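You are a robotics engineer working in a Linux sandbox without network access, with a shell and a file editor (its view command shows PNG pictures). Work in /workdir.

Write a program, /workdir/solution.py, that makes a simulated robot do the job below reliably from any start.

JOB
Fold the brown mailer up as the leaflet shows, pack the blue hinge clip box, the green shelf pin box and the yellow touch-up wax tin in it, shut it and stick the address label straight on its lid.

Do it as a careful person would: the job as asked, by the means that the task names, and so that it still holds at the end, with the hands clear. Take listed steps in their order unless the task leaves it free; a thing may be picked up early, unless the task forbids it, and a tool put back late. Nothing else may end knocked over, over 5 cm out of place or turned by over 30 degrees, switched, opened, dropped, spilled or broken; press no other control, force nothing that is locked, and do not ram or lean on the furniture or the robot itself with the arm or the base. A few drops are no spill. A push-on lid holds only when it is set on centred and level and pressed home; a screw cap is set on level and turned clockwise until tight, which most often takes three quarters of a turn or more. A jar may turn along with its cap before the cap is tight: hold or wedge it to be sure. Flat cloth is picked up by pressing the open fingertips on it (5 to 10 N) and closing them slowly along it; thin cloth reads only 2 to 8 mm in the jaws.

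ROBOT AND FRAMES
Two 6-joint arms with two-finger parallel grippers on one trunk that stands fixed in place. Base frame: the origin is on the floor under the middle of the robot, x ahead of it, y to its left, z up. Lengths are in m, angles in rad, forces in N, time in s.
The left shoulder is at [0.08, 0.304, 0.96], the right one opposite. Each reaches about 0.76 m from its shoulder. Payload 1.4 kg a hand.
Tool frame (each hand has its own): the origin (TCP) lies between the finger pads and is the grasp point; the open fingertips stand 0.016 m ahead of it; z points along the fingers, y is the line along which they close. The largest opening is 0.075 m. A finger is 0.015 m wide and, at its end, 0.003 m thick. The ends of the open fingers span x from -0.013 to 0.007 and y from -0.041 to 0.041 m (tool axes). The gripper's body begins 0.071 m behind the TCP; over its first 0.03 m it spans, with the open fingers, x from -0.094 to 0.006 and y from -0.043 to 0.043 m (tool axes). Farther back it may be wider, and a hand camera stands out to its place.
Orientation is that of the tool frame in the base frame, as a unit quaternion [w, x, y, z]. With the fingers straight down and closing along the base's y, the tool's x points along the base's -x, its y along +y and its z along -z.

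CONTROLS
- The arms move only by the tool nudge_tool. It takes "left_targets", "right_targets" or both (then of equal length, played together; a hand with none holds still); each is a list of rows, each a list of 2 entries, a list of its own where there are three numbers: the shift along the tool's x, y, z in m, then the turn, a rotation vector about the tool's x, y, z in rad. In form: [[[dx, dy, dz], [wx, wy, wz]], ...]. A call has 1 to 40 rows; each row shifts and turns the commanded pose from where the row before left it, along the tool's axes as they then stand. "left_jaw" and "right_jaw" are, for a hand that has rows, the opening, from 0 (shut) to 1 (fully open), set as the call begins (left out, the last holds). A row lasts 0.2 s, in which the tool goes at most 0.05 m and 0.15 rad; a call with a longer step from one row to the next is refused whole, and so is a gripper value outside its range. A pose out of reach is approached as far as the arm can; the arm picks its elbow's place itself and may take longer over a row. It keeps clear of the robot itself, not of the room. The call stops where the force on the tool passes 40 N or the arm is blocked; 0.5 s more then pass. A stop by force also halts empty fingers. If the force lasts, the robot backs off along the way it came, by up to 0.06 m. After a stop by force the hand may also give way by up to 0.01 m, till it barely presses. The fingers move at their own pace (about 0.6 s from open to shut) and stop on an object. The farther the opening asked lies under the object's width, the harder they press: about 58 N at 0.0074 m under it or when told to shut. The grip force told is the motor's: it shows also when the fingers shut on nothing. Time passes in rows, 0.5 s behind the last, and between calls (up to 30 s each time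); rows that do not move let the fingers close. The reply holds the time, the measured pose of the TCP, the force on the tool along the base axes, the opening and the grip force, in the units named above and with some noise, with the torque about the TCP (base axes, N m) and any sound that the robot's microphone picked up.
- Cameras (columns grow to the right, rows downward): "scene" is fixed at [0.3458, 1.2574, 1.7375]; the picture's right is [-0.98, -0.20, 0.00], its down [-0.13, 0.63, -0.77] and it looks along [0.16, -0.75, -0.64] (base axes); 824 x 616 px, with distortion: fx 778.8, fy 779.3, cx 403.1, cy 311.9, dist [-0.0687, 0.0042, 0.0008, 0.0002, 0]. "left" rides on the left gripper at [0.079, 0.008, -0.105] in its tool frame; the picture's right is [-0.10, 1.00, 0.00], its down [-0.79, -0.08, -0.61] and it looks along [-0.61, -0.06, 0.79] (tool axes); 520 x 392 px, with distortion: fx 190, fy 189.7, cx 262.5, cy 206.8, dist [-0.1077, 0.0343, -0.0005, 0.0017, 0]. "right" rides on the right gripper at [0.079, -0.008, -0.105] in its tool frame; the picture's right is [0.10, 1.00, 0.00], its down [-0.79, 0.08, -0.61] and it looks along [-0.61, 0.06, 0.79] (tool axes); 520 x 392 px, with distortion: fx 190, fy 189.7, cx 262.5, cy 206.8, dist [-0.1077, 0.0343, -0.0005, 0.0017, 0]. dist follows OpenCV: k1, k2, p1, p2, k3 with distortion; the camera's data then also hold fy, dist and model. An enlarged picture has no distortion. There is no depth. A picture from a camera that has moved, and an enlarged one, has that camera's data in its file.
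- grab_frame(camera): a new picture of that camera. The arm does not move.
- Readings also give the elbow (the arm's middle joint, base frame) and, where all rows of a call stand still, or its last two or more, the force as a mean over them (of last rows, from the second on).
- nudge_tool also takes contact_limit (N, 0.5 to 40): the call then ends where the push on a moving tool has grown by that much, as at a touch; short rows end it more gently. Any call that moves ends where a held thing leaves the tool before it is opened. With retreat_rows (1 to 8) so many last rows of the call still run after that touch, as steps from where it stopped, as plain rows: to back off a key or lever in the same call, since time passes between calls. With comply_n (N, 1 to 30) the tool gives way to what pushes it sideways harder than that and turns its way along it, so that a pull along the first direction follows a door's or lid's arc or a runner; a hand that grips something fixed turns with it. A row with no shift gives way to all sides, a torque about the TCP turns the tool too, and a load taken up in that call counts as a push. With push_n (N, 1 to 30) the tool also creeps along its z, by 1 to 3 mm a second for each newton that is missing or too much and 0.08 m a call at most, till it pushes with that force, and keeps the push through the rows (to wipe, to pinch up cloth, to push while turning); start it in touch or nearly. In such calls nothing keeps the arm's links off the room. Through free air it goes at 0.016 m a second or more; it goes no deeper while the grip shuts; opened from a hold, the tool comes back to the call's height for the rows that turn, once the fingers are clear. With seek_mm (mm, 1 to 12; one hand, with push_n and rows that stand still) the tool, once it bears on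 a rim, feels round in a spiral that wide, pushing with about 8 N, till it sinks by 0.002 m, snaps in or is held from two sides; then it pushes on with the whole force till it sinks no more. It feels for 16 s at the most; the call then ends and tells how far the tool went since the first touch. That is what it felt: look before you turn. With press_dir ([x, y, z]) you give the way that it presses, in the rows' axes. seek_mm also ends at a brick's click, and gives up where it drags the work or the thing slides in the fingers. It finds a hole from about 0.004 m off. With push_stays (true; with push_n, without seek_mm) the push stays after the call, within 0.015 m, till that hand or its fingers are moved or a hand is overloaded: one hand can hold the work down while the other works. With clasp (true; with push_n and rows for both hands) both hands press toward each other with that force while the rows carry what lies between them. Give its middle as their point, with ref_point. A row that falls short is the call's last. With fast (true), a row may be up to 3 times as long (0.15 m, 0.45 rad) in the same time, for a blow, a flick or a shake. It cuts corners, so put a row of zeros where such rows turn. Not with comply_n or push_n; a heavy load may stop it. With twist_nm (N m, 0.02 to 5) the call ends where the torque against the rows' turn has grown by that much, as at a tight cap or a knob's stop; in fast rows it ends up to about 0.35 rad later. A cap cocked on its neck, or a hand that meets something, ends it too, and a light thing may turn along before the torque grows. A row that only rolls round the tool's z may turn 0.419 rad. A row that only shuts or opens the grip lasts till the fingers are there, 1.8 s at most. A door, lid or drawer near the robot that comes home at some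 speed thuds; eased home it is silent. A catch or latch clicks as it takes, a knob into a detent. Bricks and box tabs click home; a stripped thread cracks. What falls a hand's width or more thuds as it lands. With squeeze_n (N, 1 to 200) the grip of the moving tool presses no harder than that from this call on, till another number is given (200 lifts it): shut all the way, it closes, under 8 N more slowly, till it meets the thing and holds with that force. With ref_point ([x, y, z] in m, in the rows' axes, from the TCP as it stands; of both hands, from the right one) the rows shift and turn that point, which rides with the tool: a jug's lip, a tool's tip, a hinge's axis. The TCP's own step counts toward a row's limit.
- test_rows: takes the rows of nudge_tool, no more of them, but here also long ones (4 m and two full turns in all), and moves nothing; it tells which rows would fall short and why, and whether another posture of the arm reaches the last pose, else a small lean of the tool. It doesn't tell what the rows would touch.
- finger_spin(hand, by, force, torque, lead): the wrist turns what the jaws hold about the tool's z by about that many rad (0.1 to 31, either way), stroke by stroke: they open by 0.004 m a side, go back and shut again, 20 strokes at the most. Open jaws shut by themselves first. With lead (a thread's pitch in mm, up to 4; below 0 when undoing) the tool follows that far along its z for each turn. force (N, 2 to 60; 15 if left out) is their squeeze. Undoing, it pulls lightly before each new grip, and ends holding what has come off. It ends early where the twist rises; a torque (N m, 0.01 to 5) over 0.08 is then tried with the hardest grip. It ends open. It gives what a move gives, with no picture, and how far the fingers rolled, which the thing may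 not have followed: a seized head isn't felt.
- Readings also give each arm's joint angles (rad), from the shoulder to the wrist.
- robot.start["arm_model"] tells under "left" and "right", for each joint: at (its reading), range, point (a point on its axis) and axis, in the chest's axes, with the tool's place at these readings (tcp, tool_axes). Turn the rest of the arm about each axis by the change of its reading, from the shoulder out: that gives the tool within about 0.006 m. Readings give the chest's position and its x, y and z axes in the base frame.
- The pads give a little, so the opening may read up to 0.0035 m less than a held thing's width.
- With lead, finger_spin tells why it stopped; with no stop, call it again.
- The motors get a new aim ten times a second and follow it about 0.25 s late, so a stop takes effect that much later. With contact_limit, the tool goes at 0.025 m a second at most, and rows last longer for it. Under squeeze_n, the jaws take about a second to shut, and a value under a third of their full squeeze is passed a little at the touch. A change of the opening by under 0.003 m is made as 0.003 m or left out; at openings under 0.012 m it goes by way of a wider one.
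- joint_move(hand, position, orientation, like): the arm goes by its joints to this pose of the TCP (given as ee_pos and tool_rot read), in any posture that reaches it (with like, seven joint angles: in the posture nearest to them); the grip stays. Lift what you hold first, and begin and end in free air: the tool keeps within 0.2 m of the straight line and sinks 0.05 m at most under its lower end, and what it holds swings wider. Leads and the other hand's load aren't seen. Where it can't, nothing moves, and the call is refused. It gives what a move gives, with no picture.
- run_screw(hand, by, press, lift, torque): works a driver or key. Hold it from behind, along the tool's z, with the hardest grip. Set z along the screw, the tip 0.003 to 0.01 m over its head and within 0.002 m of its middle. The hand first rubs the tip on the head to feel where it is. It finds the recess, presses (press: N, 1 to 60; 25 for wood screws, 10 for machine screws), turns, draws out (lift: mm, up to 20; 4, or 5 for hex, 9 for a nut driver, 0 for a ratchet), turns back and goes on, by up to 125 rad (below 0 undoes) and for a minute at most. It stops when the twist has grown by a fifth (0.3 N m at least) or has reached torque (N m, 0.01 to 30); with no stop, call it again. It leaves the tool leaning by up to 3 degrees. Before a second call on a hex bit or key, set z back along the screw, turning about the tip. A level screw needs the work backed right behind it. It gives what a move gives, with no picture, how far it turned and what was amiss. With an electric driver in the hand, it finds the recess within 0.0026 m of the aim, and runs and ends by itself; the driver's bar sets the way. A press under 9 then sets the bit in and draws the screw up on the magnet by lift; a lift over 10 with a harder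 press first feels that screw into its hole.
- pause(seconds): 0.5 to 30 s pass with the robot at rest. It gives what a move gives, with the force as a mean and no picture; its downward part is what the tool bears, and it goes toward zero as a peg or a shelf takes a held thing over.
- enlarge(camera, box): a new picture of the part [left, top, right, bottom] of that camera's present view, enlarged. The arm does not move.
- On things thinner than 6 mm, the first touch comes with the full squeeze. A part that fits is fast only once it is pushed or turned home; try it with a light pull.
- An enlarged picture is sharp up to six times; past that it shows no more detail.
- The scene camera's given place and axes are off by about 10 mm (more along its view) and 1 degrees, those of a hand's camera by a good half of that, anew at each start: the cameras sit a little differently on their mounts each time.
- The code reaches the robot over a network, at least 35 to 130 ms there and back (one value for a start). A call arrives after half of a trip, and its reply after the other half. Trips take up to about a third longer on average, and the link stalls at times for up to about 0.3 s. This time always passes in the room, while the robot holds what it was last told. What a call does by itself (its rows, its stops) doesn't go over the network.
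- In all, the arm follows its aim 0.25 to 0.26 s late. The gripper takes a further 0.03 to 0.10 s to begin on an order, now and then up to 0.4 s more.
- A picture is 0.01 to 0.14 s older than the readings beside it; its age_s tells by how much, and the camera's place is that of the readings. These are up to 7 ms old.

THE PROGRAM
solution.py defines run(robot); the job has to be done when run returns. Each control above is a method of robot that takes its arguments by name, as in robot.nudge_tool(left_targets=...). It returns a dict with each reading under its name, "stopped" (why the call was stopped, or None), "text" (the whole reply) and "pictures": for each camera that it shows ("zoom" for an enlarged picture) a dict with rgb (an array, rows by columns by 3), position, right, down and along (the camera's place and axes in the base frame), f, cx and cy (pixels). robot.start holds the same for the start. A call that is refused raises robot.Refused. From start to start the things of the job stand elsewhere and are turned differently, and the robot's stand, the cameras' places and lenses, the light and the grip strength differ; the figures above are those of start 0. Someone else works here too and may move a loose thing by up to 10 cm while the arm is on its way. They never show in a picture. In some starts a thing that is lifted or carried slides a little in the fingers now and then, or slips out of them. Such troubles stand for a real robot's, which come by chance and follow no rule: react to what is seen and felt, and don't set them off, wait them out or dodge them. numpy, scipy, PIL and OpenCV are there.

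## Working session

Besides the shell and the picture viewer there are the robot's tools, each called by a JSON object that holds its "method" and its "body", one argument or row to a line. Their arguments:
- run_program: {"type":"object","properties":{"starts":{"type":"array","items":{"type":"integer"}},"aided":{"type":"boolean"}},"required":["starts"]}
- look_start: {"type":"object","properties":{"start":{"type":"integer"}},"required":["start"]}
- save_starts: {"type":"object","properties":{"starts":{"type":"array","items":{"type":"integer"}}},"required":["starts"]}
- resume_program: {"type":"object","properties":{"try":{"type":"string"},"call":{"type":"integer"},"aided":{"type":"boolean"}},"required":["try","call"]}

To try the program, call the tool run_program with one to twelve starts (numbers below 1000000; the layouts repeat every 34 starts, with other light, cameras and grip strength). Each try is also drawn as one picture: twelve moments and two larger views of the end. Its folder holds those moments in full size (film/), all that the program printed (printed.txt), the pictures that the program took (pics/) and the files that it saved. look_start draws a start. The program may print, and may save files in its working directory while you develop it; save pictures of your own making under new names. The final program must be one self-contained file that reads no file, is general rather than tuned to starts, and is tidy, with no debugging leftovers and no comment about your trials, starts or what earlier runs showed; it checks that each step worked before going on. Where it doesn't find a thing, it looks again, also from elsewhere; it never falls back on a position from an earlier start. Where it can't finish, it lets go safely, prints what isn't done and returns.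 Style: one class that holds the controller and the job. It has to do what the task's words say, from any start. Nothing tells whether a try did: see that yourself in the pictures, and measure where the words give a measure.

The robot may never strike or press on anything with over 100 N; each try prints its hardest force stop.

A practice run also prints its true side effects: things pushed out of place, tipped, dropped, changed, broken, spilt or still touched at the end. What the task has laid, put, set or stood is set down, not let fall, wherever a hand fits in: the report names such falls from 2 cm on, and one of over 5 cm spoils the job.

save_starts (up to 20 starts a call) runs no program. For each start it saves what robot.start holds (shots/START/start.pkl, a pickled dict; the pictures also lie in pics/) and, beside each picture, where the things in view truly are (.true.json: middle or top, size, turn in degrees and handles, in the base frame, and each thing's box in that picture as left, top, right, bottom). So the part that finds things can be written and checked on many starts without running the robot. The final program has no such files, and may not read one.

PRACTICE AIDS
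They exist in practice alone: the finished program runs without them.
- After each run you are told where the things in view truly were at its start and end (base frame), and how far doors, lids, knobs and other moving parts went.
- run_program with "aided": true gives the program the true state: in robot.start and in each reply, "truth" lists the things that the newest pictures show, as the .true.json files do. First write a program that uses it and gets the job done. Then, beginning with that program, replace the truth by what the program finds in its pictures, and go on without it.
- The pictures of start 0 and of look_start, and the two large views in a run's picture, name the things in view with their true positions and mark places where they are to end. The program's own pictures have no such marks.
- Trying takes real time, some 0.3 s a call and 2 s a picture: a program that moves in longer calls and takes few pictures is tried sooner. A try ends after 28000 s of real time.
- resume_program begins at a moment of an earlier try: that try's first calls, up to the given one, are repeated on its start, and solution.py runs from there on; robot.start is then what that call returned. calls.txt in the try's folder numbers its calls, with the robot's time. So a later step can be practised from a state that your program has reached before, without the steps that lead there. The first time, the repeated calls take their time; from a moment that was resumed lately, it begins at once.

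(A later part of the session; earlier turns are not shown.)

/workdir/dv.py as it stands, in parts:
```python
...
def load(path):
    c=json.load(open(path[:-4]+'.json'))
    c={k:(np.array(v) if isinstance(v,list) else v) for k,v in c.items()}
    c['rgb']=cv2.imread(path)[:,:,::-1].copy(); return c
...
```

```bash
cd /workdir && ls && cat lib.py
```

```text
__pycache__
dv.py
dv2.py
exp1.py
exp2.py
exp3.py
exp4.py
exp5.py
exp6.py
exp7.py
geo.py
id1.py
last
lay.py
lib.py
mk
mont.py
pics
runs
shots
solution.py
start0
t1.py
t2.py
v
vis.py
import time
import numpy as np
import cv2
from scipy.spatial.transform import Rotation as Rot
np.set_printoptions(precision=4,suppress=True,linewidth=200)
HANDS=('left','right')
TABLE=0.74
def unit(v):
    v=np.asarray(v,float); return v/np.linalg.norm(v)
def rexp(w): return cv2.Rodrigues(np.asarray(w,float).reshape(3,1))[0]
def rlog(R): return Rot.from_matrix(R).as_rotvec()
def rz(a): return rexp([0,0,a])
def quat2R(q): return Rot.from_quat([q[1],q[2],q[3],q[0]]).as_matrix()
def R2quat(R):
    q=Rot.from_matrix(R).as_quat(); return [float(q[3]),float(q[0]),float(q[1]),float(q[2])]
def T(R=np.eye(3),p=(0,0,0)):
    M=np.eye(4); M[:3,:3]=R; M[:3,3]=p; return M
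def inv(M): return T(M[:3,:3].T,-M[:3,:3].T@M[:3,3])
def ap(M,P): return np.asarray(P,float)@M[:3,:3].T+M[:3,3]
def axes(z,x):
    z=unit(z); x=np.asarray(x,float); x=unit(x-z*(x@z)); return np.column_stack([x,np.cross(z,x),z])
TIP=np.array([-0.001,0,0.016])
def at(p,R,pt=TIP): return T(R,np.asarray(p,float)-R@pt)
def between(A,B,s,pt=TIP):
    R=A[:3,:3]@rexp(s*rlog(A[:3,:3].T@B[:3,:3])); return at((1-s)*ap(A,pt)+s*ap(B,pt),R,pt)
class Kin:
    def __init__(s,m,chest=(0,0,0.96)):
        k=[0,1,3,4,5,6]
        s.at=np.array(m['at'])[k]; s.rng=np.array(m['range'])[k]; s.pt=np.array(m['point'])[k]+chest
        s.ax=np.array([unit(m['axis'][i]) for i in k])
        U,_,V=np.linalg.svd(np.array(m['tool_axes']).T); s.M=T(U@V,np.array(m['tcp'])+chest)
    def chain(s,q):
        G=np.eye(4); out=[]
        for i in range(6):
            R=rexp(s.ax[i]*(q[i]-s.at[i])); G=G@T(R,s.pt[i]-R@s.pt[i]); out.append(G)
        return out
    def fk(s,q):
        C=s.chain(q); M=C[-1]@s.M
        P=np.array([ap(C[i],s.pt[i]) for i in range(6)]); A=np.array([C[i][:3,:3]@s.ax[i] for i in range(6)])
        return M,np.vstack([np.cross(A,M[:3,3]-P).T,A.T]),P
    def ik(s,M,q=None):
        q=np.array(s.at if q is None else q,float)
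        for it in range(60):
            F,J,_=s.fk(q); e=np.r_[M[:3,3]-F[:3,3],0.2*rlog(M[:3,:3]@F[:3,:3].T)]; J[3:]*=0.2
            if np.abs(e).max()<1e-4: break
            d=np.linalg.solve(J.T@J+1e-4*np.eye(6),J.T@e); q=np.clip(q+d*min(1,0.5/np.abs(d).max()),s.rng[:,0],s.rng[:,1])
        return q,np.linalg.norm(e)
    def margin(s,q): return np.minimum(q-s.rng[:,0],s.rng[:,1]-q).min()
class Dev:
    def __init__(s,robot):
        s.robot=robot; s.r=robot.start; s.truth={}; s.n=0
        s.rec=[]; s.pics=[]
        s.take(robot.start,0); s.cmd={h:s.pose(h) for h in HANDS}
    def take(s,r,n=1):
        s.n+=n
        if 'left_ee_pos' in r: s.r=r
        for t in r.get('truth',[]): s.truth[t['name'].replace('brown mailer ','')]=dict(t,n=s.n)
        return r
    def pose(s,h): return T(quat2R(s.r[h+'_tool_rot']),s.r[h+'_ee_pos'])
    def q(s,h): return np.array(s.r[h+'_joint angles'])[[0,1,3,4,5,6]]
    def box(s):
        m=s.truth['brown mailer']; a=np.radians(m['yaw'])
        w=s.truth.get('front wall')
        return T(rz(a),[m['centre'][0],m['centre'][1],TABLE])
    def angles(s):
        sh=lambda k:''.join(w[0] for w in k.split()) if ' ' in k else k
        m=s.truth['brown mailer']
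        return ' '.join(f"{sh(k)}={t['now']:.0f}" for k,t in sorted(s.truth.items()) if 'now' in t and t['n']==s.n and abs(t['now'])>0.6)+f" box={m['centre']} {m['yaw']} t{m['tilt']}"
    def move(s,left=None,right=None,v=0.2,w=0.6,jaw={},hold=0,**kw):
        paths={h:([p] if isinstance(p,np.ndarray) else list(p)) for h,p in (('left',left),('right',right)) if p is not None}
        for h in jaw: paths.setdefault(h,[s.cmd[h]])
        N=max(len(p) for p in paths.values())
        for h in paths: paths[h]=[s.cmd[h]]+paths[h]+[paths[h][-1]]*(N-len(paths[h]))
        seq={h:[s.cmd[h]] for h in paths}
        for i in range(N):
            n=1
            for h,p in paths.items():
                ang=np.linalg.norm(rlog(p[i][:3,:3].T@p[i+1][:3,:3]))
                n=max(n,np.ceil((np.linalg.norm(ap(p[i],TIP)-ap(p[i+1],TIP))+0.016*ang)/(v*0.2)-1e-6),np.ceil(ang/(w*0.2)-1e-6))
            for h,p in paths.items(): seq[h]+=[between(p[i],p[i+1],(k+1)/n) for k in range(int(n))]
        for h in seq: seq[h]+=[seq[h][-1]]*hold
        L=len(next(iter(seq.values())))-1
        for a in range(0,L,40):
            args=dict(kw)
            for h,q in seq.items():
                D=[inv(q[i])@q[i+1] for i in range(a,min(L,a+40))]
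                args[h+'_targets']=[[d[:3,3].tolist(),rlog(d[:3,:3]).tolist()] for d in D]
                if h in jaw and a==0: args[h+'_jaw']=float(jaw[h])
            r=s.take(s.robot.nudge_tool(**args))
            for h in seq: s.cmd[h]=seq[h][min(L,a+40)]
            s.rec.append(dict(n=s.n,cmd={h:s.cmd[h].copy() for h in HANDS},r={k:v for k,v in r.items() if k not in('pictures','text')}))
            extra=[l for l in r['text'].split('\n') if not l.startswith(('t:','left_','right_','stops so far: 1\n','chest','left joints','right joints'))]
            if [l for l in extra if not l.startswith('stops so far')]: print('   !!',s.n,' | '.join(extra)[:400])
            bad=[h for h in seq if r['stopped'] or h+' hand out of reach' in r['text']]
            for h in bad: s.resync(h)
            if bad: return r
        return r
    def resync(s,h): s.cmd[h]=s.pose(h)
    def jmove(s,h,M):
        r=s.take(s.robot.joint_move(hand=h,position=M[:3,3].tolist(),orientation=R2quat(M[:3,:3]))); s.cmd[h]=M; return r
    def keep(s,c,p):
        import pickle
        cv2.imwrite(f'p{s.n:03d}_{c}.png',p['rgb'][:,:,::-1])
        pickle.dump(dict({k:v for k,v in p.items() if k!='rgb'},cam=c,r={k:v for k,v in s.r.items() if k not in('pictures','text')},truth=s.truth,cmd=s.cmd),open(f'p{s.n:03d}_{c}.pkl','wb')); return p
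    def save(s):
        import pickle
        pickle.dump(s.rec,open('rec.pkl','wb'))
    def grab(s,c): return s.keep(c,s.take(s.robot.grab_frame(camera=c))['pictures'][c])
    def zoom(s,c,box): return s.keep(c+'z',s.take(s.robot.enlarge(camera=c,box=[int(b) for b in box]))['pictures']['zoom'])
    def zoom_at(s,p,half):
        c=s.scene; d=np.asarray(p)-c['position']; z=d@c['along']; u=c['cx']+c['f']*(d@c['right'])/z; v=c['cy']+c['f']*(d@c['down'])/z; k=half*c['f']/z
        u=np.clip(u,k*1.33,823-k*1.33); v=np.clip(v,k,615-k)
        return s.zoom('scene',[u-k*1.33,v-k,u+k*1.33,v+k])
    def log(s,tag,h,B=None):
        B=np.eye(4) if B is None else B
        M=s.pose(h); tip=ap(inv(B)@M,TIP); c=ap(inv(B)@s.cmd[h],TIP)
        print(f"{s.n:3d} {tag} {h[0]} tip{np.round(tip*1e3,1)} lag{np.round((c-tip)*1e3,1)} F{np.round(B[:3,:3].T@s.r[h+'_force'],0)} w{s.r[h+'_gripper_width']*1e3:.1f}",s.angles())
def lean(az,tilt):
    a,t=np.radians([az,tilt]); return np.array([np.sin(t)*np.cos(a),np.sin(t)*np.sin(a),-np.cos(t)])
def cs(a): return np.cos(np.radians(a)),np.sin(np.radians(a))
KP=np.array([80,80,80,10,10,10.])
FR=np.array([4,13,7,6,7,7.])*1e-3
class Imp(Dev):
    def __init__(s,robot):
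        super().__init__(robot)
        s.warn=None; s.K={h:Kin(robot.start['arm_model'][h]) for h in HANDS}
        s.des={h:s.pose(h) for h in HANDS}; s.F={h:np.zeros(3) for h in HANDS}
        s.qd={h:s.K[h].ik(s.des[h],s.q(h))[0] for h in HANDS}; s.fr={h:np.zeros(6) for h in HANDS}
    def resync(s,h):
        s.cmd[h]=s.pose(h); s.des[h]=s.pose(h); s.F[h]=np.zeros(3); s.qd[h]=s.q(h); s.fr[h]=np.zeros(6)
    def go(s,left=None,right=None,v=0.15,w=0.6,jaw={},hold=0,**kw):
        paths={}
        for h,p in (('left',left),('right',right)):
            if p is None: continue
            p=p if isinstance(p,list) else [p]
            paths[h]=[(x,np.zeros(3)) if isinstance(x,np.ndarray) else (x[0],np.asarray(x[1],float)) for x in p]
        for h in jaw: paths.setdefault(h,[(s.des[h],s.F[h])])
        N=max(len(p) for p in paths.values())
        for h in paths: paths[h]=[(s.des[h],s.F[h])]+paths[h]+[paths[h][-1]]*(N-len(paths[h]))
        seq={h:[] for h in paths}
        for i in range(N):
            n=1
            for h,p in paths.items():
                ang=np.linalg.norm(rlog(p[i][0][:3,:3].T@p[i+1][0][:3,:3]))
                n=max(n,np.ceil(np.linalg.norm(ap(p[i][0],TIP)-ap(p[i+1][0],TIP))/(v*0.2)-1e-6),np.ceil(ang/(w*0.2)-1e-6),np.ceil(np.linalg.norm(p[i][1]-p[i+1][1])/4))
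            for h,p in paths.items():
                for k in range(int(n)):
                    u=(k+1)/n; M=between(p[i][0],p[i+1][0],u); F=(1-u)*p[i][1]+u*p[i+1][1]
                    q,e=s.K[h].ik(M,s.qd[h])
                    if e>2e-3 and s.warn!=(s.n,h): s.warn=(s.n,h); print('   IK',s.n,h,i,round(e,4),q)
                    _,J,_=s.K[h].fk(q)
                    s.fr[h]=np.clip(s.fr[h]+4*(q-s.qd[h]),-FR,FR); s.qd[h]=q
                    tau=J.T@np.r_[F,np.cross(M[:3,:3]@TIP,F)]
                    qc=np.clip(q+tau/KP+s.fr[h],s.K[h].rng[:,0]+0.01,s.K[h].rng[:,1]-0.01)
                    seq[h].append(s.K[h].fk(qc)[0]); s.des[h]=M; s.F[h]=F
        return s.move(v=0.24,w=0.74,jaw=jaw,hold=hold,**seq,**kw)
    def log(s,tag,h,B=None):
        B=np.eye(4) if B is None else B
        M=s.pose(h); tip=ap(inv(B)@M,TIP); c=ap(inv(B)@s.des[h],TIP)
        q=s.q(h); qc,_=s.K[h].ik(s.cmd[h],q); _,J,_=s.K[h].fk(q)
        J=J[:3]+np.cross(J[3:].T,M[:3,:3]@TIP).T; W=1/(KP*FR)
        F=np.linalg.lstsq(J.T*W[:,None],W*KP*(qc-q-s.fr[h]),rcond=None)[0]
        f=lambda v,n=0:'['+' '.join(f'{x:.{n}f}' for x in v)+']'
        print(f"{s.n:3d} {tag} {h[0]} tip{f(tip*1e3)} err{f((tip-c)*1e3,1)} F{f(B[:3,:3].T@F,1)}",s.angles())
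```

```bash
cd /workdir && cat geo.py vis.py && cat exp7.py && cat mk last && cat dv.py dv2.py
```

```text
def mirror(P): return [(-x,y) for x,y in P][::-1]
def sym(P): return list(P)+mirror(P)
def arc(cx,cy,r,a0,a1,n): return [(cx+r*np.cos(a),cy+r*np.sin(a)) for a in np.radians(np.linspace(a0,a1,n))]
def panels():
    """name: (parent, point on hinge, hinge axis, outline in the flat blank)"""
    P={'base':(None,None,None,sym([(.0982,-.0555),(.0982,.0555)])),
       'front':('base',(0,-.0555),(-1,0),sym(arc(0,-.114,.0105,70,0,3)+[(.0947,-.114),(.0947,-.0555)])),
       'back':('base',(0,.0555),(1,0),sym([(.0947,.0555),(.0947,.1145)])),
       'lid':('back',(0,.1145),(1,0),sym([(.087,.1145),(.087,.222)])),
       'tuck':('lid',(0,.222),(1,0),sym([(.0825,.222)]+arc(.0585,.252,.024,0,90,5)))}
    for s,n in ((1,'R'),(-1,'L')):
        m=(lambda p:p) if s>0 else mirror
        ear=[(.0947,.0587),(.147,.0587),(.147,.097),(.124,.111),(.0947,.1125)]
        P['fear'+n]=('front',(s*.0947,0),(0,-s),m([(x,-y) for x,y in ear][::-1]))
        P['bear'+n]=('back',(s*.0947,0),(0,-s),m(ear))
        P['outer'+n]=('base',(s*.0982,0),(0,-s),m([(.0982,-.057),(.1574,-.057),(.1574,.057),(.0982,.057)]))
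        P['top'+n]=('outer'+n,(s*.1574,0),(0,-s),m([(.1574,-.055),(.1642,-.055),(.1642,.055),(.1574,.055)]))
        P['inner'+n]=('top'+n,(s*.1642,0),(0,-s),m([(.1642,-.0535),(.221,-.05),(.221,.05),(.1642,.0535)]))
        P['wing'+n]=('lid',(s*.087,0),(0,-s),m([(.087,.117),(.1,.121),(.115,.133),(.128,.149),(.137,.162),(.137,.198),(.087,.216)]))
    return P
PANELS=panels()
def frames(ang):
    F={}
    for n,(par,p,a,_) in PANELS.items():
        if par is None: F[n]=np.eye(4); continue
        R=rexp(np.radians(ang.get(n,0))*np.array([*a,0.])); p=np.array([*p,.0015]); F[n]=F[par]@T(R,p-R@p)
    return F
NAMES=list(PANELS)
HINGES=NAMES[1:]
def lineage(n): return [] if n=='base' else lineage(PANELS[n][0])+[n]
MOVES=np.array([[j in lineage(n) for j in HINGES] for n in NAMES],float)
def mailer_edges(step=0.012):
    """Short pieces of the panels' rims: panel, ends, kind (0 cut, 1 crease, 2 slot, 3 slit), the panel beyond a crease."""
    out=[]
    def add(k,a,b,kind,other=-1):
        a,b=np.array(a),np.array(b); n=max(1,round(np.linalg.norm(b-a)/step))
        out.extend((k,*(a+(b-a)*i/n),*(a+(b-a)*(i+1)/n),kind,other) for i in range(n))
    for k,(n,(par,p,ax,poly)) in enumerate(PANELS.items()):
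        for a,b in zip(poly,poly[1:]+poly[:1]):
            on=lambda q:all(abs((c[0]-q[1][0])*q[2][1]-(c[1]-q[1][1])*q[2][0])<1e-5 for c in (a,b))
            kids=[j for j,q in enumerate(PANELS.values()) if q[0]==n and on(q)]
            if par and on(PANELS[n]): add(k,a,b,1,NAMES.index(par))
            elif kids: add(k,a,b,1,kids[0])
            elif np.hypot(a[0]-b[0],a[1]-b[1])>0.004: add(k,a,b,3 if max(abs(a[0]),abs(b[0]))<0.158 and all(0.056<abs(c[1])<0.059 for c in (a,b)) else 0)
    for sx in (1,-1):
        for sy in (1,-1):
            q=[(sx*x,sy*y) for x,y in ((.089,.0175),(.089,.041),(.094,.041),(.094,.0175))][::sx*sy]
            for a,b in zip(q,q[1:]+q[:1]): add(0,a,b,2)
    E=np.array(out); return E[:,0].astype(int),E[:,1:3],E[:,3:5],E[:,5].astype(int),E[:,6].astype(int)
E_PANEL,E_A,E_B,E_KIND,E_OTHER=mailer_edges()
HULLS=[cv2.convexHull(np.float32(p[3]))[:,0].astype(float) for p in PANELS.values()]
def hidden(P,eye,F,slack=0.0035):
    """Which of the points P lie behind a panel, seen from eye."""
    out=np.zeros(len(P),bool)
    for M,H in zip(F,HULLS):
        Mi=inv(M); p=ap(Mi,P)-[0,0,.0015]; e=ap(Mi,eye)-[0,0,.0015]
        k=np.nonzero((p[:,2]*e[2]<0)&(np.abs(p[:,2])>0.002))[0]
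        if not len(k): continue
        x=p[k,:2]+(e[:2]-p[k,:2])*(p[k,2]/(p[k,2]-e[2]))[:,None]
        d=np.roll(H,-1,0)-H; d/=np.linalg.norm(d,axis=1)[:,None]
        out[k]|=((d[:,0]*(x[:,None,1]-H[:,1])-d[:,1]*(x[:,None,0]-H[:,0]))>-0.001).all(1)
    return out
class View:
    def __init__(s,pic):
        s.pic=pic; s.rgb=pic['rgb']; s.h,s.w=s.rgb.shape[:2]
        U,_,V=np.linalg.svd(np.column_stack([pic['right'],pic['down'],pic['along']])); s.read=T(U@V,pic['position']); s.prior=s.read.copy(); s.pose=s.read.copy()
        s.f=np.array([pic['f'],pic.get('fy',pic['f'])]); s.c=np.array([pic['cx'],pic['cy']]); s.dist=np.array(pic.get('dist',np.zeros(5)),float)
        im=s.rgb.astype(np.float32); lg=np.log(cv2.GaussianBlur(im,(0,0),0.7)+4)
        s.lum=lg.mean(2); s.tan=cv2.GaussianBlur(lg[...,0]-0.5*lg[...,1]-0.5*lg[...,2],(0,0),0.7)
        s.level=np.percentile(s.lum,75)
        dark=((s.lum<s.level-0.85)&(s.tan<np.percentile(s.tan,75)-0.08))|(s.lum<s.level-1.3)
        s.dark=cv2.dilate(cv2.morphologyEx(np.uint8(dark),cv2.MORPH_OPEN,np.ones((7,7),np.uint8)),np.ones((7,7),np.uint8))
        s.feat=np.dstack([s.lum,s.tan,s.dark.astype(np.float32)])
    def project(s,P,pose=None):
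        pose=s.pose if pose is None else pose
        d=(np.asarray(P,float)-pose[:3,3])@pose[:3,:3]; z=np.maximum(d[...,2],1e-3); x=d[...,0]/z; y=d[...,1]/z
        k1,k2,p1,p2,_=s.dist; r2=np.minimum(x*x+y*y,6); g=1+k1*r2+k2*r2*r2
        return np.stack([x*g+2*p1*x*y+p2*(r2+2*x*x),y*g+p1*(r2+2*y*y)+2*p2*x*y],-1)*s.f+s.c
    def sample(s,im,uv,fill=1):
        uv=uv.astype(np.float32); sh=uv.shape[:-1]; uv=uv.reshape(sh[0],-1,2)
        return cv2.remap(im,uv[...,0],uv[...,1],cv2.INTER_LINEAR,borderValue=(fill,)*4).reshape(sh+im.shape[2:])
    def inside(s,uv,m=4): return (uv[...,0]>m)&(uv[...,0]<s.w-1-m)&(uv[...,1]>m)&(uv[...,1]<s.h-1-m)
    def profiles(s,ua,ub,R):
        d=ub-ua; ln=np.linalg.norm(d,axis=1); n=np.c_[d[:,1],-d[:,0]]/np.maximum(ln,1e-6)[:,None]
        t=np.arange(-R-3,R+4); u=np.linspace(0.1,0.9,5)
        p=s.sample(s.feat,ua[:,None,None]+d[:,None,None]*u[:,None,None]+n[:,None,None]*t[:,None])
        return p.mean(1),n,ln
def mailer_lines(v,B,ang):
    """The rim pieces that the view sees: their index, ends in the base frame and what they look like."""
    Fd=frames(ang); F=np.array([B@Fd[n] for n in NAMES]); eye=v.pose[:3,3]; M=F[E_PANEL]
    d=E_B-E_A; out=np.c_[d[:,1],-d[:,0]]/np.linalg.norm(d,axis=1)[:,None]
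    e=np.einsum('nji,nj->ni',M[:,:3,:3],eye-M[:,:3,3])-np.c_[(E_A+E_B)/2,np.full(len(d),.0015)]
    top=e[:,2]>0; facing=(e[:,:2]*out).sum(1)>0
    bend=np.degrees(np.arccos(np.clip((M[:,:3,2]*F[E_OTHER][:,:3,2]).sum(1),-1,1)))
    kind=E_KIND.copy(); kind[(kind==1)&(bend>12)]=4
    z=np.where(top^(facing&(kind==0)),.003,0.)
    w=lambda Q:np.einsum('nij,nj->ni',M[:,:3,:3],np.c_[Q,z])+M[:,:3,3]
    A,Bq=w(E_A),w(E_B); mid=(A+Bq)/2; ua,ub=v.project(A),v.project(Bq)
    ok=v.inside(ua)&v.inside(ub)&((mid-eye)@v.pose[:3,2]>0.03)&(np.abs(e[:,2])>0.06*np.linalg.norm(e,axis=1))&((kind!=1)|(E_OTHER<E_PANEL))
    k=np.nonzero(ok)[0]; k=k[~hidden(mid[k],eye,F)]
    flip=np.where(top[k],-1,1)
    return k,A[k],Bq[k],kind[k],flip,F
def respond(p,kind,flip):
    lum,tan,dark=p[...,0],p[...,1],p[...,2]
    dl=(lum[:,4:-2]-lum[:,2:-4]); dt=(tan[:,4:-2]-tan[:,2:-4])*(-flip[:,None])*-1
    ridge=(lum[:,6:]+lum[:,:-6])/2-(lum[:,2:-4]+lum[:,3:-3]+lum[:,4:-2])/3
    sat=lambda x:np.maximum(x,0)/(1+np.maximum(x,0))
    k=kind[:,None]
    r=np.where(k==0,0.6*sat(-dt/0.02)+0.4*sat(np.abs(dl)/0.08),np.where((k==1)|(k==3),sat(ridge/0.03),sat(np.abs(dl)/0.06)))
    return r,dark[:,3:-3]<0.1
def fit(views,B,ang,free=(),sb=(0.01,0.01,0.05),sa=15,sc=(0.004,0.02),steps=(12,9,6,4,3,2,1.5,1.5),dbg=None):
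    """Moves the mailer (B, the hinges in free) and the cameras till its rims lie on the edges in the pictures."""
    ang=dict(ang); J_=[HINGES.index(n) for n in free]; nb=3+len(free); N=nb+6*len(views)
    sig=np.r_[sb,np.radians(np.broadcast_to(sa,len(free))),np.tile(np.repeat(sc,3),len(views))]; x=np.zeros(N)
    for i,v in enumerate(views): x[nb+6*i:nb+6*i+6]=np.r_[v.pose[:3,3]-v.prior[:3,3],rlog(v.pose[:3,:3]@v.prior[:3,:3].T)]
    for sg in steps:
        rows=[]
        for i,v in enumerate(views):
            k,A,Bq,kind,flip,F=mailer_lines(v,B,ang)
            if len(k)<3: continue
            R=int(2.5*sg+2); p,n,ln=v.profiles(v.project(A),v.project(Bq),R); r,ok=respond(p,kind,flip)
            P=(A+Bq)/2; u0=v.project(P); G=np.stack([((v.project(P+e*1e-4)-u0)*n).sum(1)/1e-4 for e in np.eye(3)],1)
            J=np.zeros((len(k),N)); J[:,:2]=G[:,:2]; J[:,2]=np.cross(P-B[:3,3],G)[:,2]
            for c,j in enumerate(J_):
                q=PANELS[HINGES[j]]; M=F[j+1]; J[:,3+c]=MOVES[E_PANEL[k],j]*(np.cross(P-ap(M,[*q[1],.0015]),G)@(M[:3,:3]@[*q[2],0]))
            J[:,nb+6*i:nb+6*i+3]=-G; J[:,nb+6*i+3:nb+6*i+6]=-np.cross(P-v.pose[:3,3],G)
            rows.append((J,r**2*ok,np.clip(ln/6,0.2,1.5),ok,k))
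        if not rows: break
        J,r,wt,ok,k=[np.concatenate(a) for a in zip(*rows)]; t=np.arange(-R,R+1); dx=np.zeros(N)
        for it in range(6):
            g=np.exp(-0.5*((t-(J@dx)[:,None])/sg)**2); m=(r*g).sum(1); tm=(r*g*t).sum(1)/(m+1e-9)
            w=wt*m/(m+0.03*g.sum(1)+0.1)/(sg**2+1)/2
            H=J.T@(w[:,None]*J)+np.diag(sig**-2.); dx=np.linalg.solve(H,J.T@(w*tm)-x/sig**2)
        x+=dx; B=T(rz(dx[2])@B[:3,:3],B[:3,3]+[dx[0],dx[1],0])
        for c,n in enumerate(free): ang[n]=ang.get(n,0)+np.degrees(dx[3+c])
        for i,v in enumerate(views): c=dx[nb+6*i:nb+6*i+6]; v.pose=T(rexp(c[3:])@v.pose[:3,:3],v.pose[:3,3]+c[:3])
    seen=ok[:,R]; hit=np.sqrt((r*(np.abs(t-(J@dx)[:,None])<1.6)).max(1))
    return B,ang,dict(score=(hit*wt*seen).sum()/((wt*seen).sum()+5),n=seen.sum(),H=H,hit=hit[seen],k=k[seen])
def draw(v,B,ang,scale=1.5):
    im=cv2.resize(v.rgb[:,:,::-1],None,fx=scale,fy=scale,interpolation=cv2.INTER_CUBIC); k,A,Bq,kind,flip,F=mailer_lines(v,B,ang)
    for a,b,c in zip(v.project(A),v.project(Bq),kind):
        a,b=a+(b-a)*0.25,b-(b-a)*0.25
        cv2.line(im,tuple(np.int32(((a+.5)*scale-.5)*16)),tuple(np.int32(((b+.5)*scale-.5)*16)),[(255,0,0),(0,160,0),(0,0,255),(255,0,255),(0,255,255)][c],1,cv2.LINE_AA,4)
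    return im
def run(robot):
    d=Imp(robot); d.scene=d.grab('scene'); B=d.box(); Rb=B[:3,:3]
    h,o,name,Y,X0,hx,sg='left','right','left front ear',-0.077,0.147,0.0947,-1
    RL=axes(lean(90-80*sg,40),[0,-1,0])
    L=lambda z,F=(0,0,0):(B@at([-0.05*sg,Y,z],RL),Rb@F)
    Rr=lambda x,z,t,F=(0,0,0):(B@at([x*sg,Y,z],axes(lean(90+90*sg,t),[0,-1,0])),Rb@(np.array(F)*[sg,1,1]))
    tip=lambda:ap(inv(B)@d.pose(h),TIP)*[sg,1,1]
    now=lambda:d.truth[name]['now']
    d.go(**{o:L(0.08),h:Rr(X0+0.013,0.08,0)},jaw={o:0,h:0},v=0.2)
    d.go(**{o:[L(0.012),L(0.003),L(0.003,(0,0,-22))],h:[Rr(X0+0.013,0.01,0),Rr(X0+0.013,0,0),Rr(X0+0.013,0,0,(0,0,-3))]},v=0.08)
    zt=tip()[2]
    d.go(**{h:[Rr(X0+0.001,zt,0,(-3,0,-3)),Rr(X0+0.001,zt,0,(-5,0,-2))]},v=0.03); r0=tip()[0]-hx
    def A(a,N=5,dr=0):
        c,s=cs(a); return Rr(hx+(r0+dr)*c,zt+(r0+dr)*s,-0.5*a,(-N*c-0.7*s*(N>0),0,-N*s+0.7*c*(N>0)))
    d.go(**{h:[A(b) for b in range(5,56,5)]},v=0.06); m=now()
    d.go(**{h:[A(55,0,0.02),Rr(0.165,0.03,20),Rr(0.165,0.006,48)]}); print(m,now())
    def P(b,r=0.042,f=1.2):
        c,s=cs(b); return Rr(hx+r*c+0.003*s,0.0015+r*s-0.003*c,np.interp(b,[100,160],[48,25]),(-f*s,0,f*c))
    def fold(a,t=0,f=1.2):
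        d.go(**{h:[Rr(0.15,0.005,48)]+[P(b) for b in range(10,a+1,10)]+[P(a,f=f)]},v=0.15)
        if t: d.take(robot.pause(seconds=t))
        m=now(); d.go(**{h:[P(b,0.046,0) for b in range(a,9,-20)]+[Rr(0.16,0.006,48)]},v=0.2); print('fold',a,t,f,'max',m,'rest',now())
    def flatten(a):
        d.go(**{h:[Rr(0.17,0.09,10),Rr(0.07,0.09,-10),Rr(0.07,0.035,-10)]+[Rr(hx+0.04*cs(b)[0],0.003+0.04*cs(b)[1],-10) for b in range(120,a-1,-10)]},v=0.15,hold=2)
        m=now(); d.go(**{h:[Rr(0.1,0.04,-10),Rr(0.07,0.06,-10),Rr(0.08,0.09,0),Rr(0.17,0.09,20),Rr(0.165,0.006,48)]},v=0.2); print('flatten min',m,'rest',now())
    fold(100); fold(100); fold(100,20); flatten(0); fold(100); fold(170,0,0.5); fold(170,0,0.5); fold(170,10,0.5); fold(170,0,15); fold(170,20,15); fold(170,20,30); flatten(60); flatten(0); fold(100)
#!/bin/bash
cat lib.py "$@" > solution.py; python3 -m py_compile solution.py
#!/bin/bash
ls -d runs/* | sort | tail -${1:-1}
import json,glob,pickle,numpy as np,cv2
from lib import *
def load(path):
    c=json.load(open(path[:-4]+'.json'))
    c={k:(np.array(v) if isinstance(v,list) else v) for k,v in c.items()}
    c['rgb']=cv2.imread(path)[:,:,::-1].copy(); return c
def proj(c,P):
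    d=np.asarray(P,float)-c['position']; z=d@c['along']; x=d@c['right']/z; y=d@c['down']/z
    if 'dist' in c:
        k1,k2,p1,p2,k3=c['dist']; r2=x*x+y*y; g=1+k1*r2+k2*r2*r2
        x,y=x*g+2*p1*x*y+p2*(r2+2*x*x),y*g+p1*(r2+2*y*y)+2*p2*x*y
    return np.stack([c['cx']+c['f']*x,c['cy']+c.get('fy',c['f'])*y],-1)
def rect(c,O,U,V,ur,vr,res,grid=0.01):
    us=np.arange(ur[0],ur[1],res); vs=np.arange(vr[1],vr[0],-res)
    P=np.asarray(O)+us[None,:,None]*np.asarray(U)+vs[:,None,None]*np.asarray(V)
    uv=proj(c,P).astype(np.float32); im=cv2.remap(c['rgb'],uv[...,0],uv[...,1],cv2.INTER_CUBIC)[:,:,::-1].copy()
    if grid:
        ov=im.copy()
        for g in np.arange(np.ceil(ur[0]/grid),ur[1]/grid):
            x=int(round((g*grid-ur[0])/res)); cv2.line(ov,(x,0),(x,im.shape[0]),(255,255,0) if g%5 else (0,0,255),1); cv2.putText(im,f'{g*grid*100:.0f}',(x+1,10),0,0.35,(0,255,0),1)
        for g in np.arange(np.ceil(vr[0]/grid),vr[1]/grid):
            y=int(round((vr[1]-g*grid)/res)); cv2.line(ov,(0,y),(im.shape[1],y),(255,255,0) if g%5 else (0,0,255),1); cv2.putText(im,f'{g*grid*100:.0f}',(0,y-1),0,0.35,(0,255,0),1)
        im=cv2.addWeighted(im,0.75,ov,0.25,0)
    return im
from dv import *
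exec(open('/workdir/geo.py').read()); exec(open('/workdir/vis.py').read())
def lp(f):
    p=pickle.load(open(f[:-4]+'.pkl','rb')); p['rgb']=cv2.imread(f)[:,:,::-1].copy(); return p
def tb(p):
    m=p['truth']['brown mailer']; return T(rz(np.radians(m['yaw'])),[*m['centre'][:2],0.74])
def sheet(ims,cols,f='v/a.png'):
    ims=list(ims)+[ims[0]*0]*(-len(ims)%cols); cv2.imwrite(f,np.vstack([np.hstack(ims[i:i+cols]) for i in range(0,len(ims),cols)]))
```

View /workdir/start0/pics/000_scene.png

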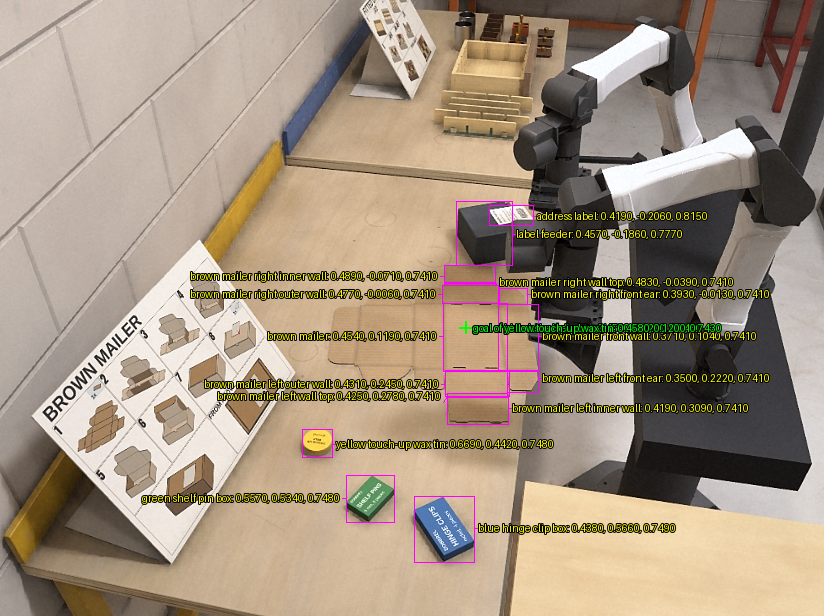

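```bash
cd /workdir && ls runs v | head -80; cat lay.py; cat t2.py; python3 -c "
import json
d=json.load(open('shots/0/pics/000_scene.true.json'))
for t in d['things']: print(t)
"
```

```text
runs:
003_start0
004_start12
005_start0
006_start24
007_start32
008_start32
009_start32
010_start32
011_start32
012_start32
013_start32
014_start32
015_start32
016_start32
017_start32
018_start32
019_start32
020_start32
021_start32
022_start32
023_start32
024_start32

v:
a.png
b.png
cal.pkl
from dv import *
exec(open('geo.py').read())
import sys
tiles=[]
for s in range(34):
    c=load(f'shots/{s}/pics/000_scene.png'); res=0.0045
    im=rect(c,[0,0,0.74],[0,-1,0],[1,0,0],(-0.65,0.55),(0.1,1.0),res,grid=0)
    px=lambda P:np.int32(np.round(np.c_[(-P[:,1]+0.65)/res,(1.0-P[:,0])/res]))
    B=T(rz(-np.pi/2),[0.42,0,0.74])
    for n,p in PANELS.items(): cv2.polylines(im,[px(ap(B,[(x,y,0) for x,y in p[3]]))],True,(255,0,0),1)
    cv2.putText(im,str(s),(2,14),0,0.55,(0,0,255),2); tiles.append(im)
tiles+= [tiles[0]*0]*2
cv2.imwrite('v/a.png',np.vstack([np.hstack(tiles[i:i+6]) for i in range(0,36,6)]))
from dv2 import *
from scipy.optimize import least_squares
st=pickle.load(open('shots/32/start.pkl','rb')); out=pickle.load(open('v/cal.pkl','rb'))
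for h in HANDS:
    K=Kin(st['arm_model'][h]); O=[o for o in out[h] if o['score']>0.45 and np.allclose(o['B'],out[h][0]['B']) and o['f'][-5]!='z'][:26]
    Q=np.array([np.array(o['r'][h+'_joint angles'])[[0,1,3,4,5,6]] for o in O])
    TR=[T(quat2R(o['r'][h+'_tool_rot']),o['r'][h+'_ee_pos']) for o in O]; C=[inv(t)@o['read'] for t,o in zip(TR,O)]
    def grav(q):
        F,J,P=K.fk(q); com=ap(F,[-0.04,0,-0.1]); return J[2]+np.cross(J[3:].T,com-F[:3,3])[:,2]
    G=np.array([grav(q) for q in Q])
    def res(x,mode,raw=False):
        r=[]
        for o,t,c,q,g in zip(O,TR,C,Q,G):
            F,J,P=K.fk(q)
            dq=x[:6]+(x[12:18]*g if mode>0 else 0)+(x[24:30]*np.tanh(g/0.005) if mode>1 else 0)
            M=K.fk(q+dq)[0]@inv(F)@t@T(rexp(x[9:12]),x[6:9])
            M=T(p=x[18:21])@T(p=[.42,0,.74])@T(rexp([0,0,x[23]]))@T(p=[-.42,0,-.74])@M
            Tt=o['pose']@inv(c); e=np.r_[(ap(M,TIP)-ap(Tt,TIP)),rlog(M[:3,:3]@Tt[:3,:3].T)]
            r.append(np.degrees(np.linalg.solve(J,e)) if raw else e*np.repeat([1e3,57*3],3))
        return np.array(r) if raw else np.r_[np.ravel(r),x*10,x[18:21]*1000]
    for mode in (0,1,2):
        s=least_squares(res,np.zeros(30),args=(mode,)); r=s.fun[:-33].reshape(-1,6)
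        print(mode,'rms mm',np.sqrt((r[:,:3]**2).mean(0)).round(2),'deg',(np.sqrt((r[:,3:]**2).mean(0))/3).round(2),'\n  dq',np.degrees(s.x[:6]).round(2),'mount',(s.x[6:9]*1e3).round(1),np.degrees(s.x[9:12]).round(2),'sag',s.x[12:18].round(3),'base',s.x[18:24].round(4),'bl',np.degrees(s.x[24:]).round(2))
        if mode==0 and h=='left':
            for o,q,g,e,ee in zip(O,Q,G,res(s.x,0,True),r): print(q.round(2),g[3:].round(2),e.round(1),ee[:3].round(1),round(o['score'],2))
{'name': 'brown mailer', 'centre': [0.454, 0.119, 0.741], 'size': [0.196, 0.111, 0.003], 'yaw': -80.0, 'tilt': 0, 'foot_top_z': [0.74, 0.743], 'box': [443, 303, 507, 371]}
{'name': 'blue hinge clip box', 'centre': [0.438, 0.566, 0.749], 'size': [0.09, 0.052, 0.018], 'yaw': -50.0, 'tilt': 0, 'foot_top_z': [0.74, 0.758], 'box': [414, 496, 474, 562]}
{'name': 'brown mailer inside', 'top': [0.458, 0.12, 0.743], 'size': [0.152, 0.084], 'yaw': -80.0}
{'name': 'green shelf pin box', 'centre': [0.557, 0.534, 0.748], 'size': [0.064, 0.044, 0.016], 'yaw': -115.0, 'tilt': 0, 'foot_top_z': [0.74, 0.756], 'box': [346, 475, 394, 522]}
{'name': 'yellow touch-up wax tin', 'centre': [0.669, 0.442, 0.748], 'size': [0.048, 0.048, 0.016], 'yaw': 1.0, 'tilt': 0, 'foot_top_z': [0.74, 0.756], 'box': [302, 429, 332, 457]}
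{'name': 'address label', 'centre': [0.419, -0.206, 0.815], 'size': [0.06, 0.08, 0.0], 'yaw': -62.0, 'tilt': 0, 'foot_top_z': [0.815, 0.816], 'box': [489, 205, 533, 225]}
{'name': 'brown mailer right front ear', 'centre': [0.393, -0.013, 0.741], 'handles': [[0.4, -0.031, 0.741]], 'moves': 'turns', 'axis': [-0.98, -0.18, 0.0], 'pivot': [0.387, 0.011, 0.741], 'now': -0.0, 'shut_open': [90.0, 0.0], 'box': [498, 288, 527, 304]}
{'name': 'brown mailer front wall', 'centre': [0.371, 0.104, 0.741], 'moves': 'turns', 'axis': [-0.18, 0.98, 0.0], 'pivot': [0.399, 0.109, 0.741], 'now': 0.0, 'shut_open': [90.0, 0.0], 'box': [498, 304, 538, 371]}
{'name': 'brown mailer left front ear', 'centre': [0.35, 0.222, 0.741], 'handles': [[0.351, 0.241, 0.741]], 'moves': 'turns', 'axis': [0.98, 0.18, 0.0], 'pivot': [0.352, 0.197, 0.741], 'now': -0.0, 'shut_open': [90.0, 0.0], 'box': [507, 370, 538, 392]}
{'name': 'brown mailer left inner wall', 'centre': [0.419, 0.309, 0.741], 'handles': [[0.415, 0.33, 0.741]], 'moves': 'turns', 'axis': [0.98, 0.18, 0.0], 'pivot': [0.424, 0.281, 0.741], 'now': 0.0, 'shut_open': [90.0, 0.0], 'box': [447, 397, 508, 424]}
{'name': 'brown mailer left wall top', 'centre': [0.425, 0.278, 0.741], 'moves': 'turns', 'axis': [0.98, 0.18, 0.0], 'pivot': [0.426, 0.274, 0.741], 'now': 0.0, 'shut_open': [90.0, 0.0], 'box': [447, 393, 507, 397]}
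{'name': 'brown mailer right outer wall', 'centre': [0.477, -0.006, 0.741], 'moves': 'turns', 'axis': [-0.98, -0.18, 0.0], 'pivot': [0.472, 0.023, 0.741], 'now': -0.0, 'shut_open': [90.0, 0.0], 'box': [442, 285, 499, 303]}
{'name': 'brown mailer left outer wall', 'centre': [0.431, 0.245, 0.741], 'moves': 'turns', 'axis': [0.98, 0.18, 0.0], 'pivot': [0.436, 0.216, 0.741], 'now': -0.0, 'shut_open': [90.0, 0.0], 'box': [445, 370, 509, 396]}
{'name': 'brown mailer right wall top', 'centre': [0.483, -0.039, 0.741], 'moves': 'turns', 'axis': [-0.98, -0.18, 0.0], 'pivot': [0.482, -0.035, 0.741], 'now': 0.0, 'shut_open': [90.0, 0.0], 'box': [444, 282, 495, 285]}
{'name': 'brown mailer right inner wall', 'centre': [0.489, -0.071, 0.741], 'handles': [[0.493, -0.091, 0.741]], 'moves': 'turns', 'axis': [-0.98, -0.18, 0.0], 'pivot': [0.484, -0.042, 0.741], 'now': 0.0, 'shut_open': [90.0, 0.0], 'box': [444, 265, 495, 283]}
{'name': 'label feeder', 'centre': [0.457, -0.186, 0.777], 'size': [0.12, 0.118, 0.075], 'yaw': -62.0, 'tilt': 0, 'foot_top_z': [0.74, 0.815], 'box': [456, 201, 512, 265]}
```

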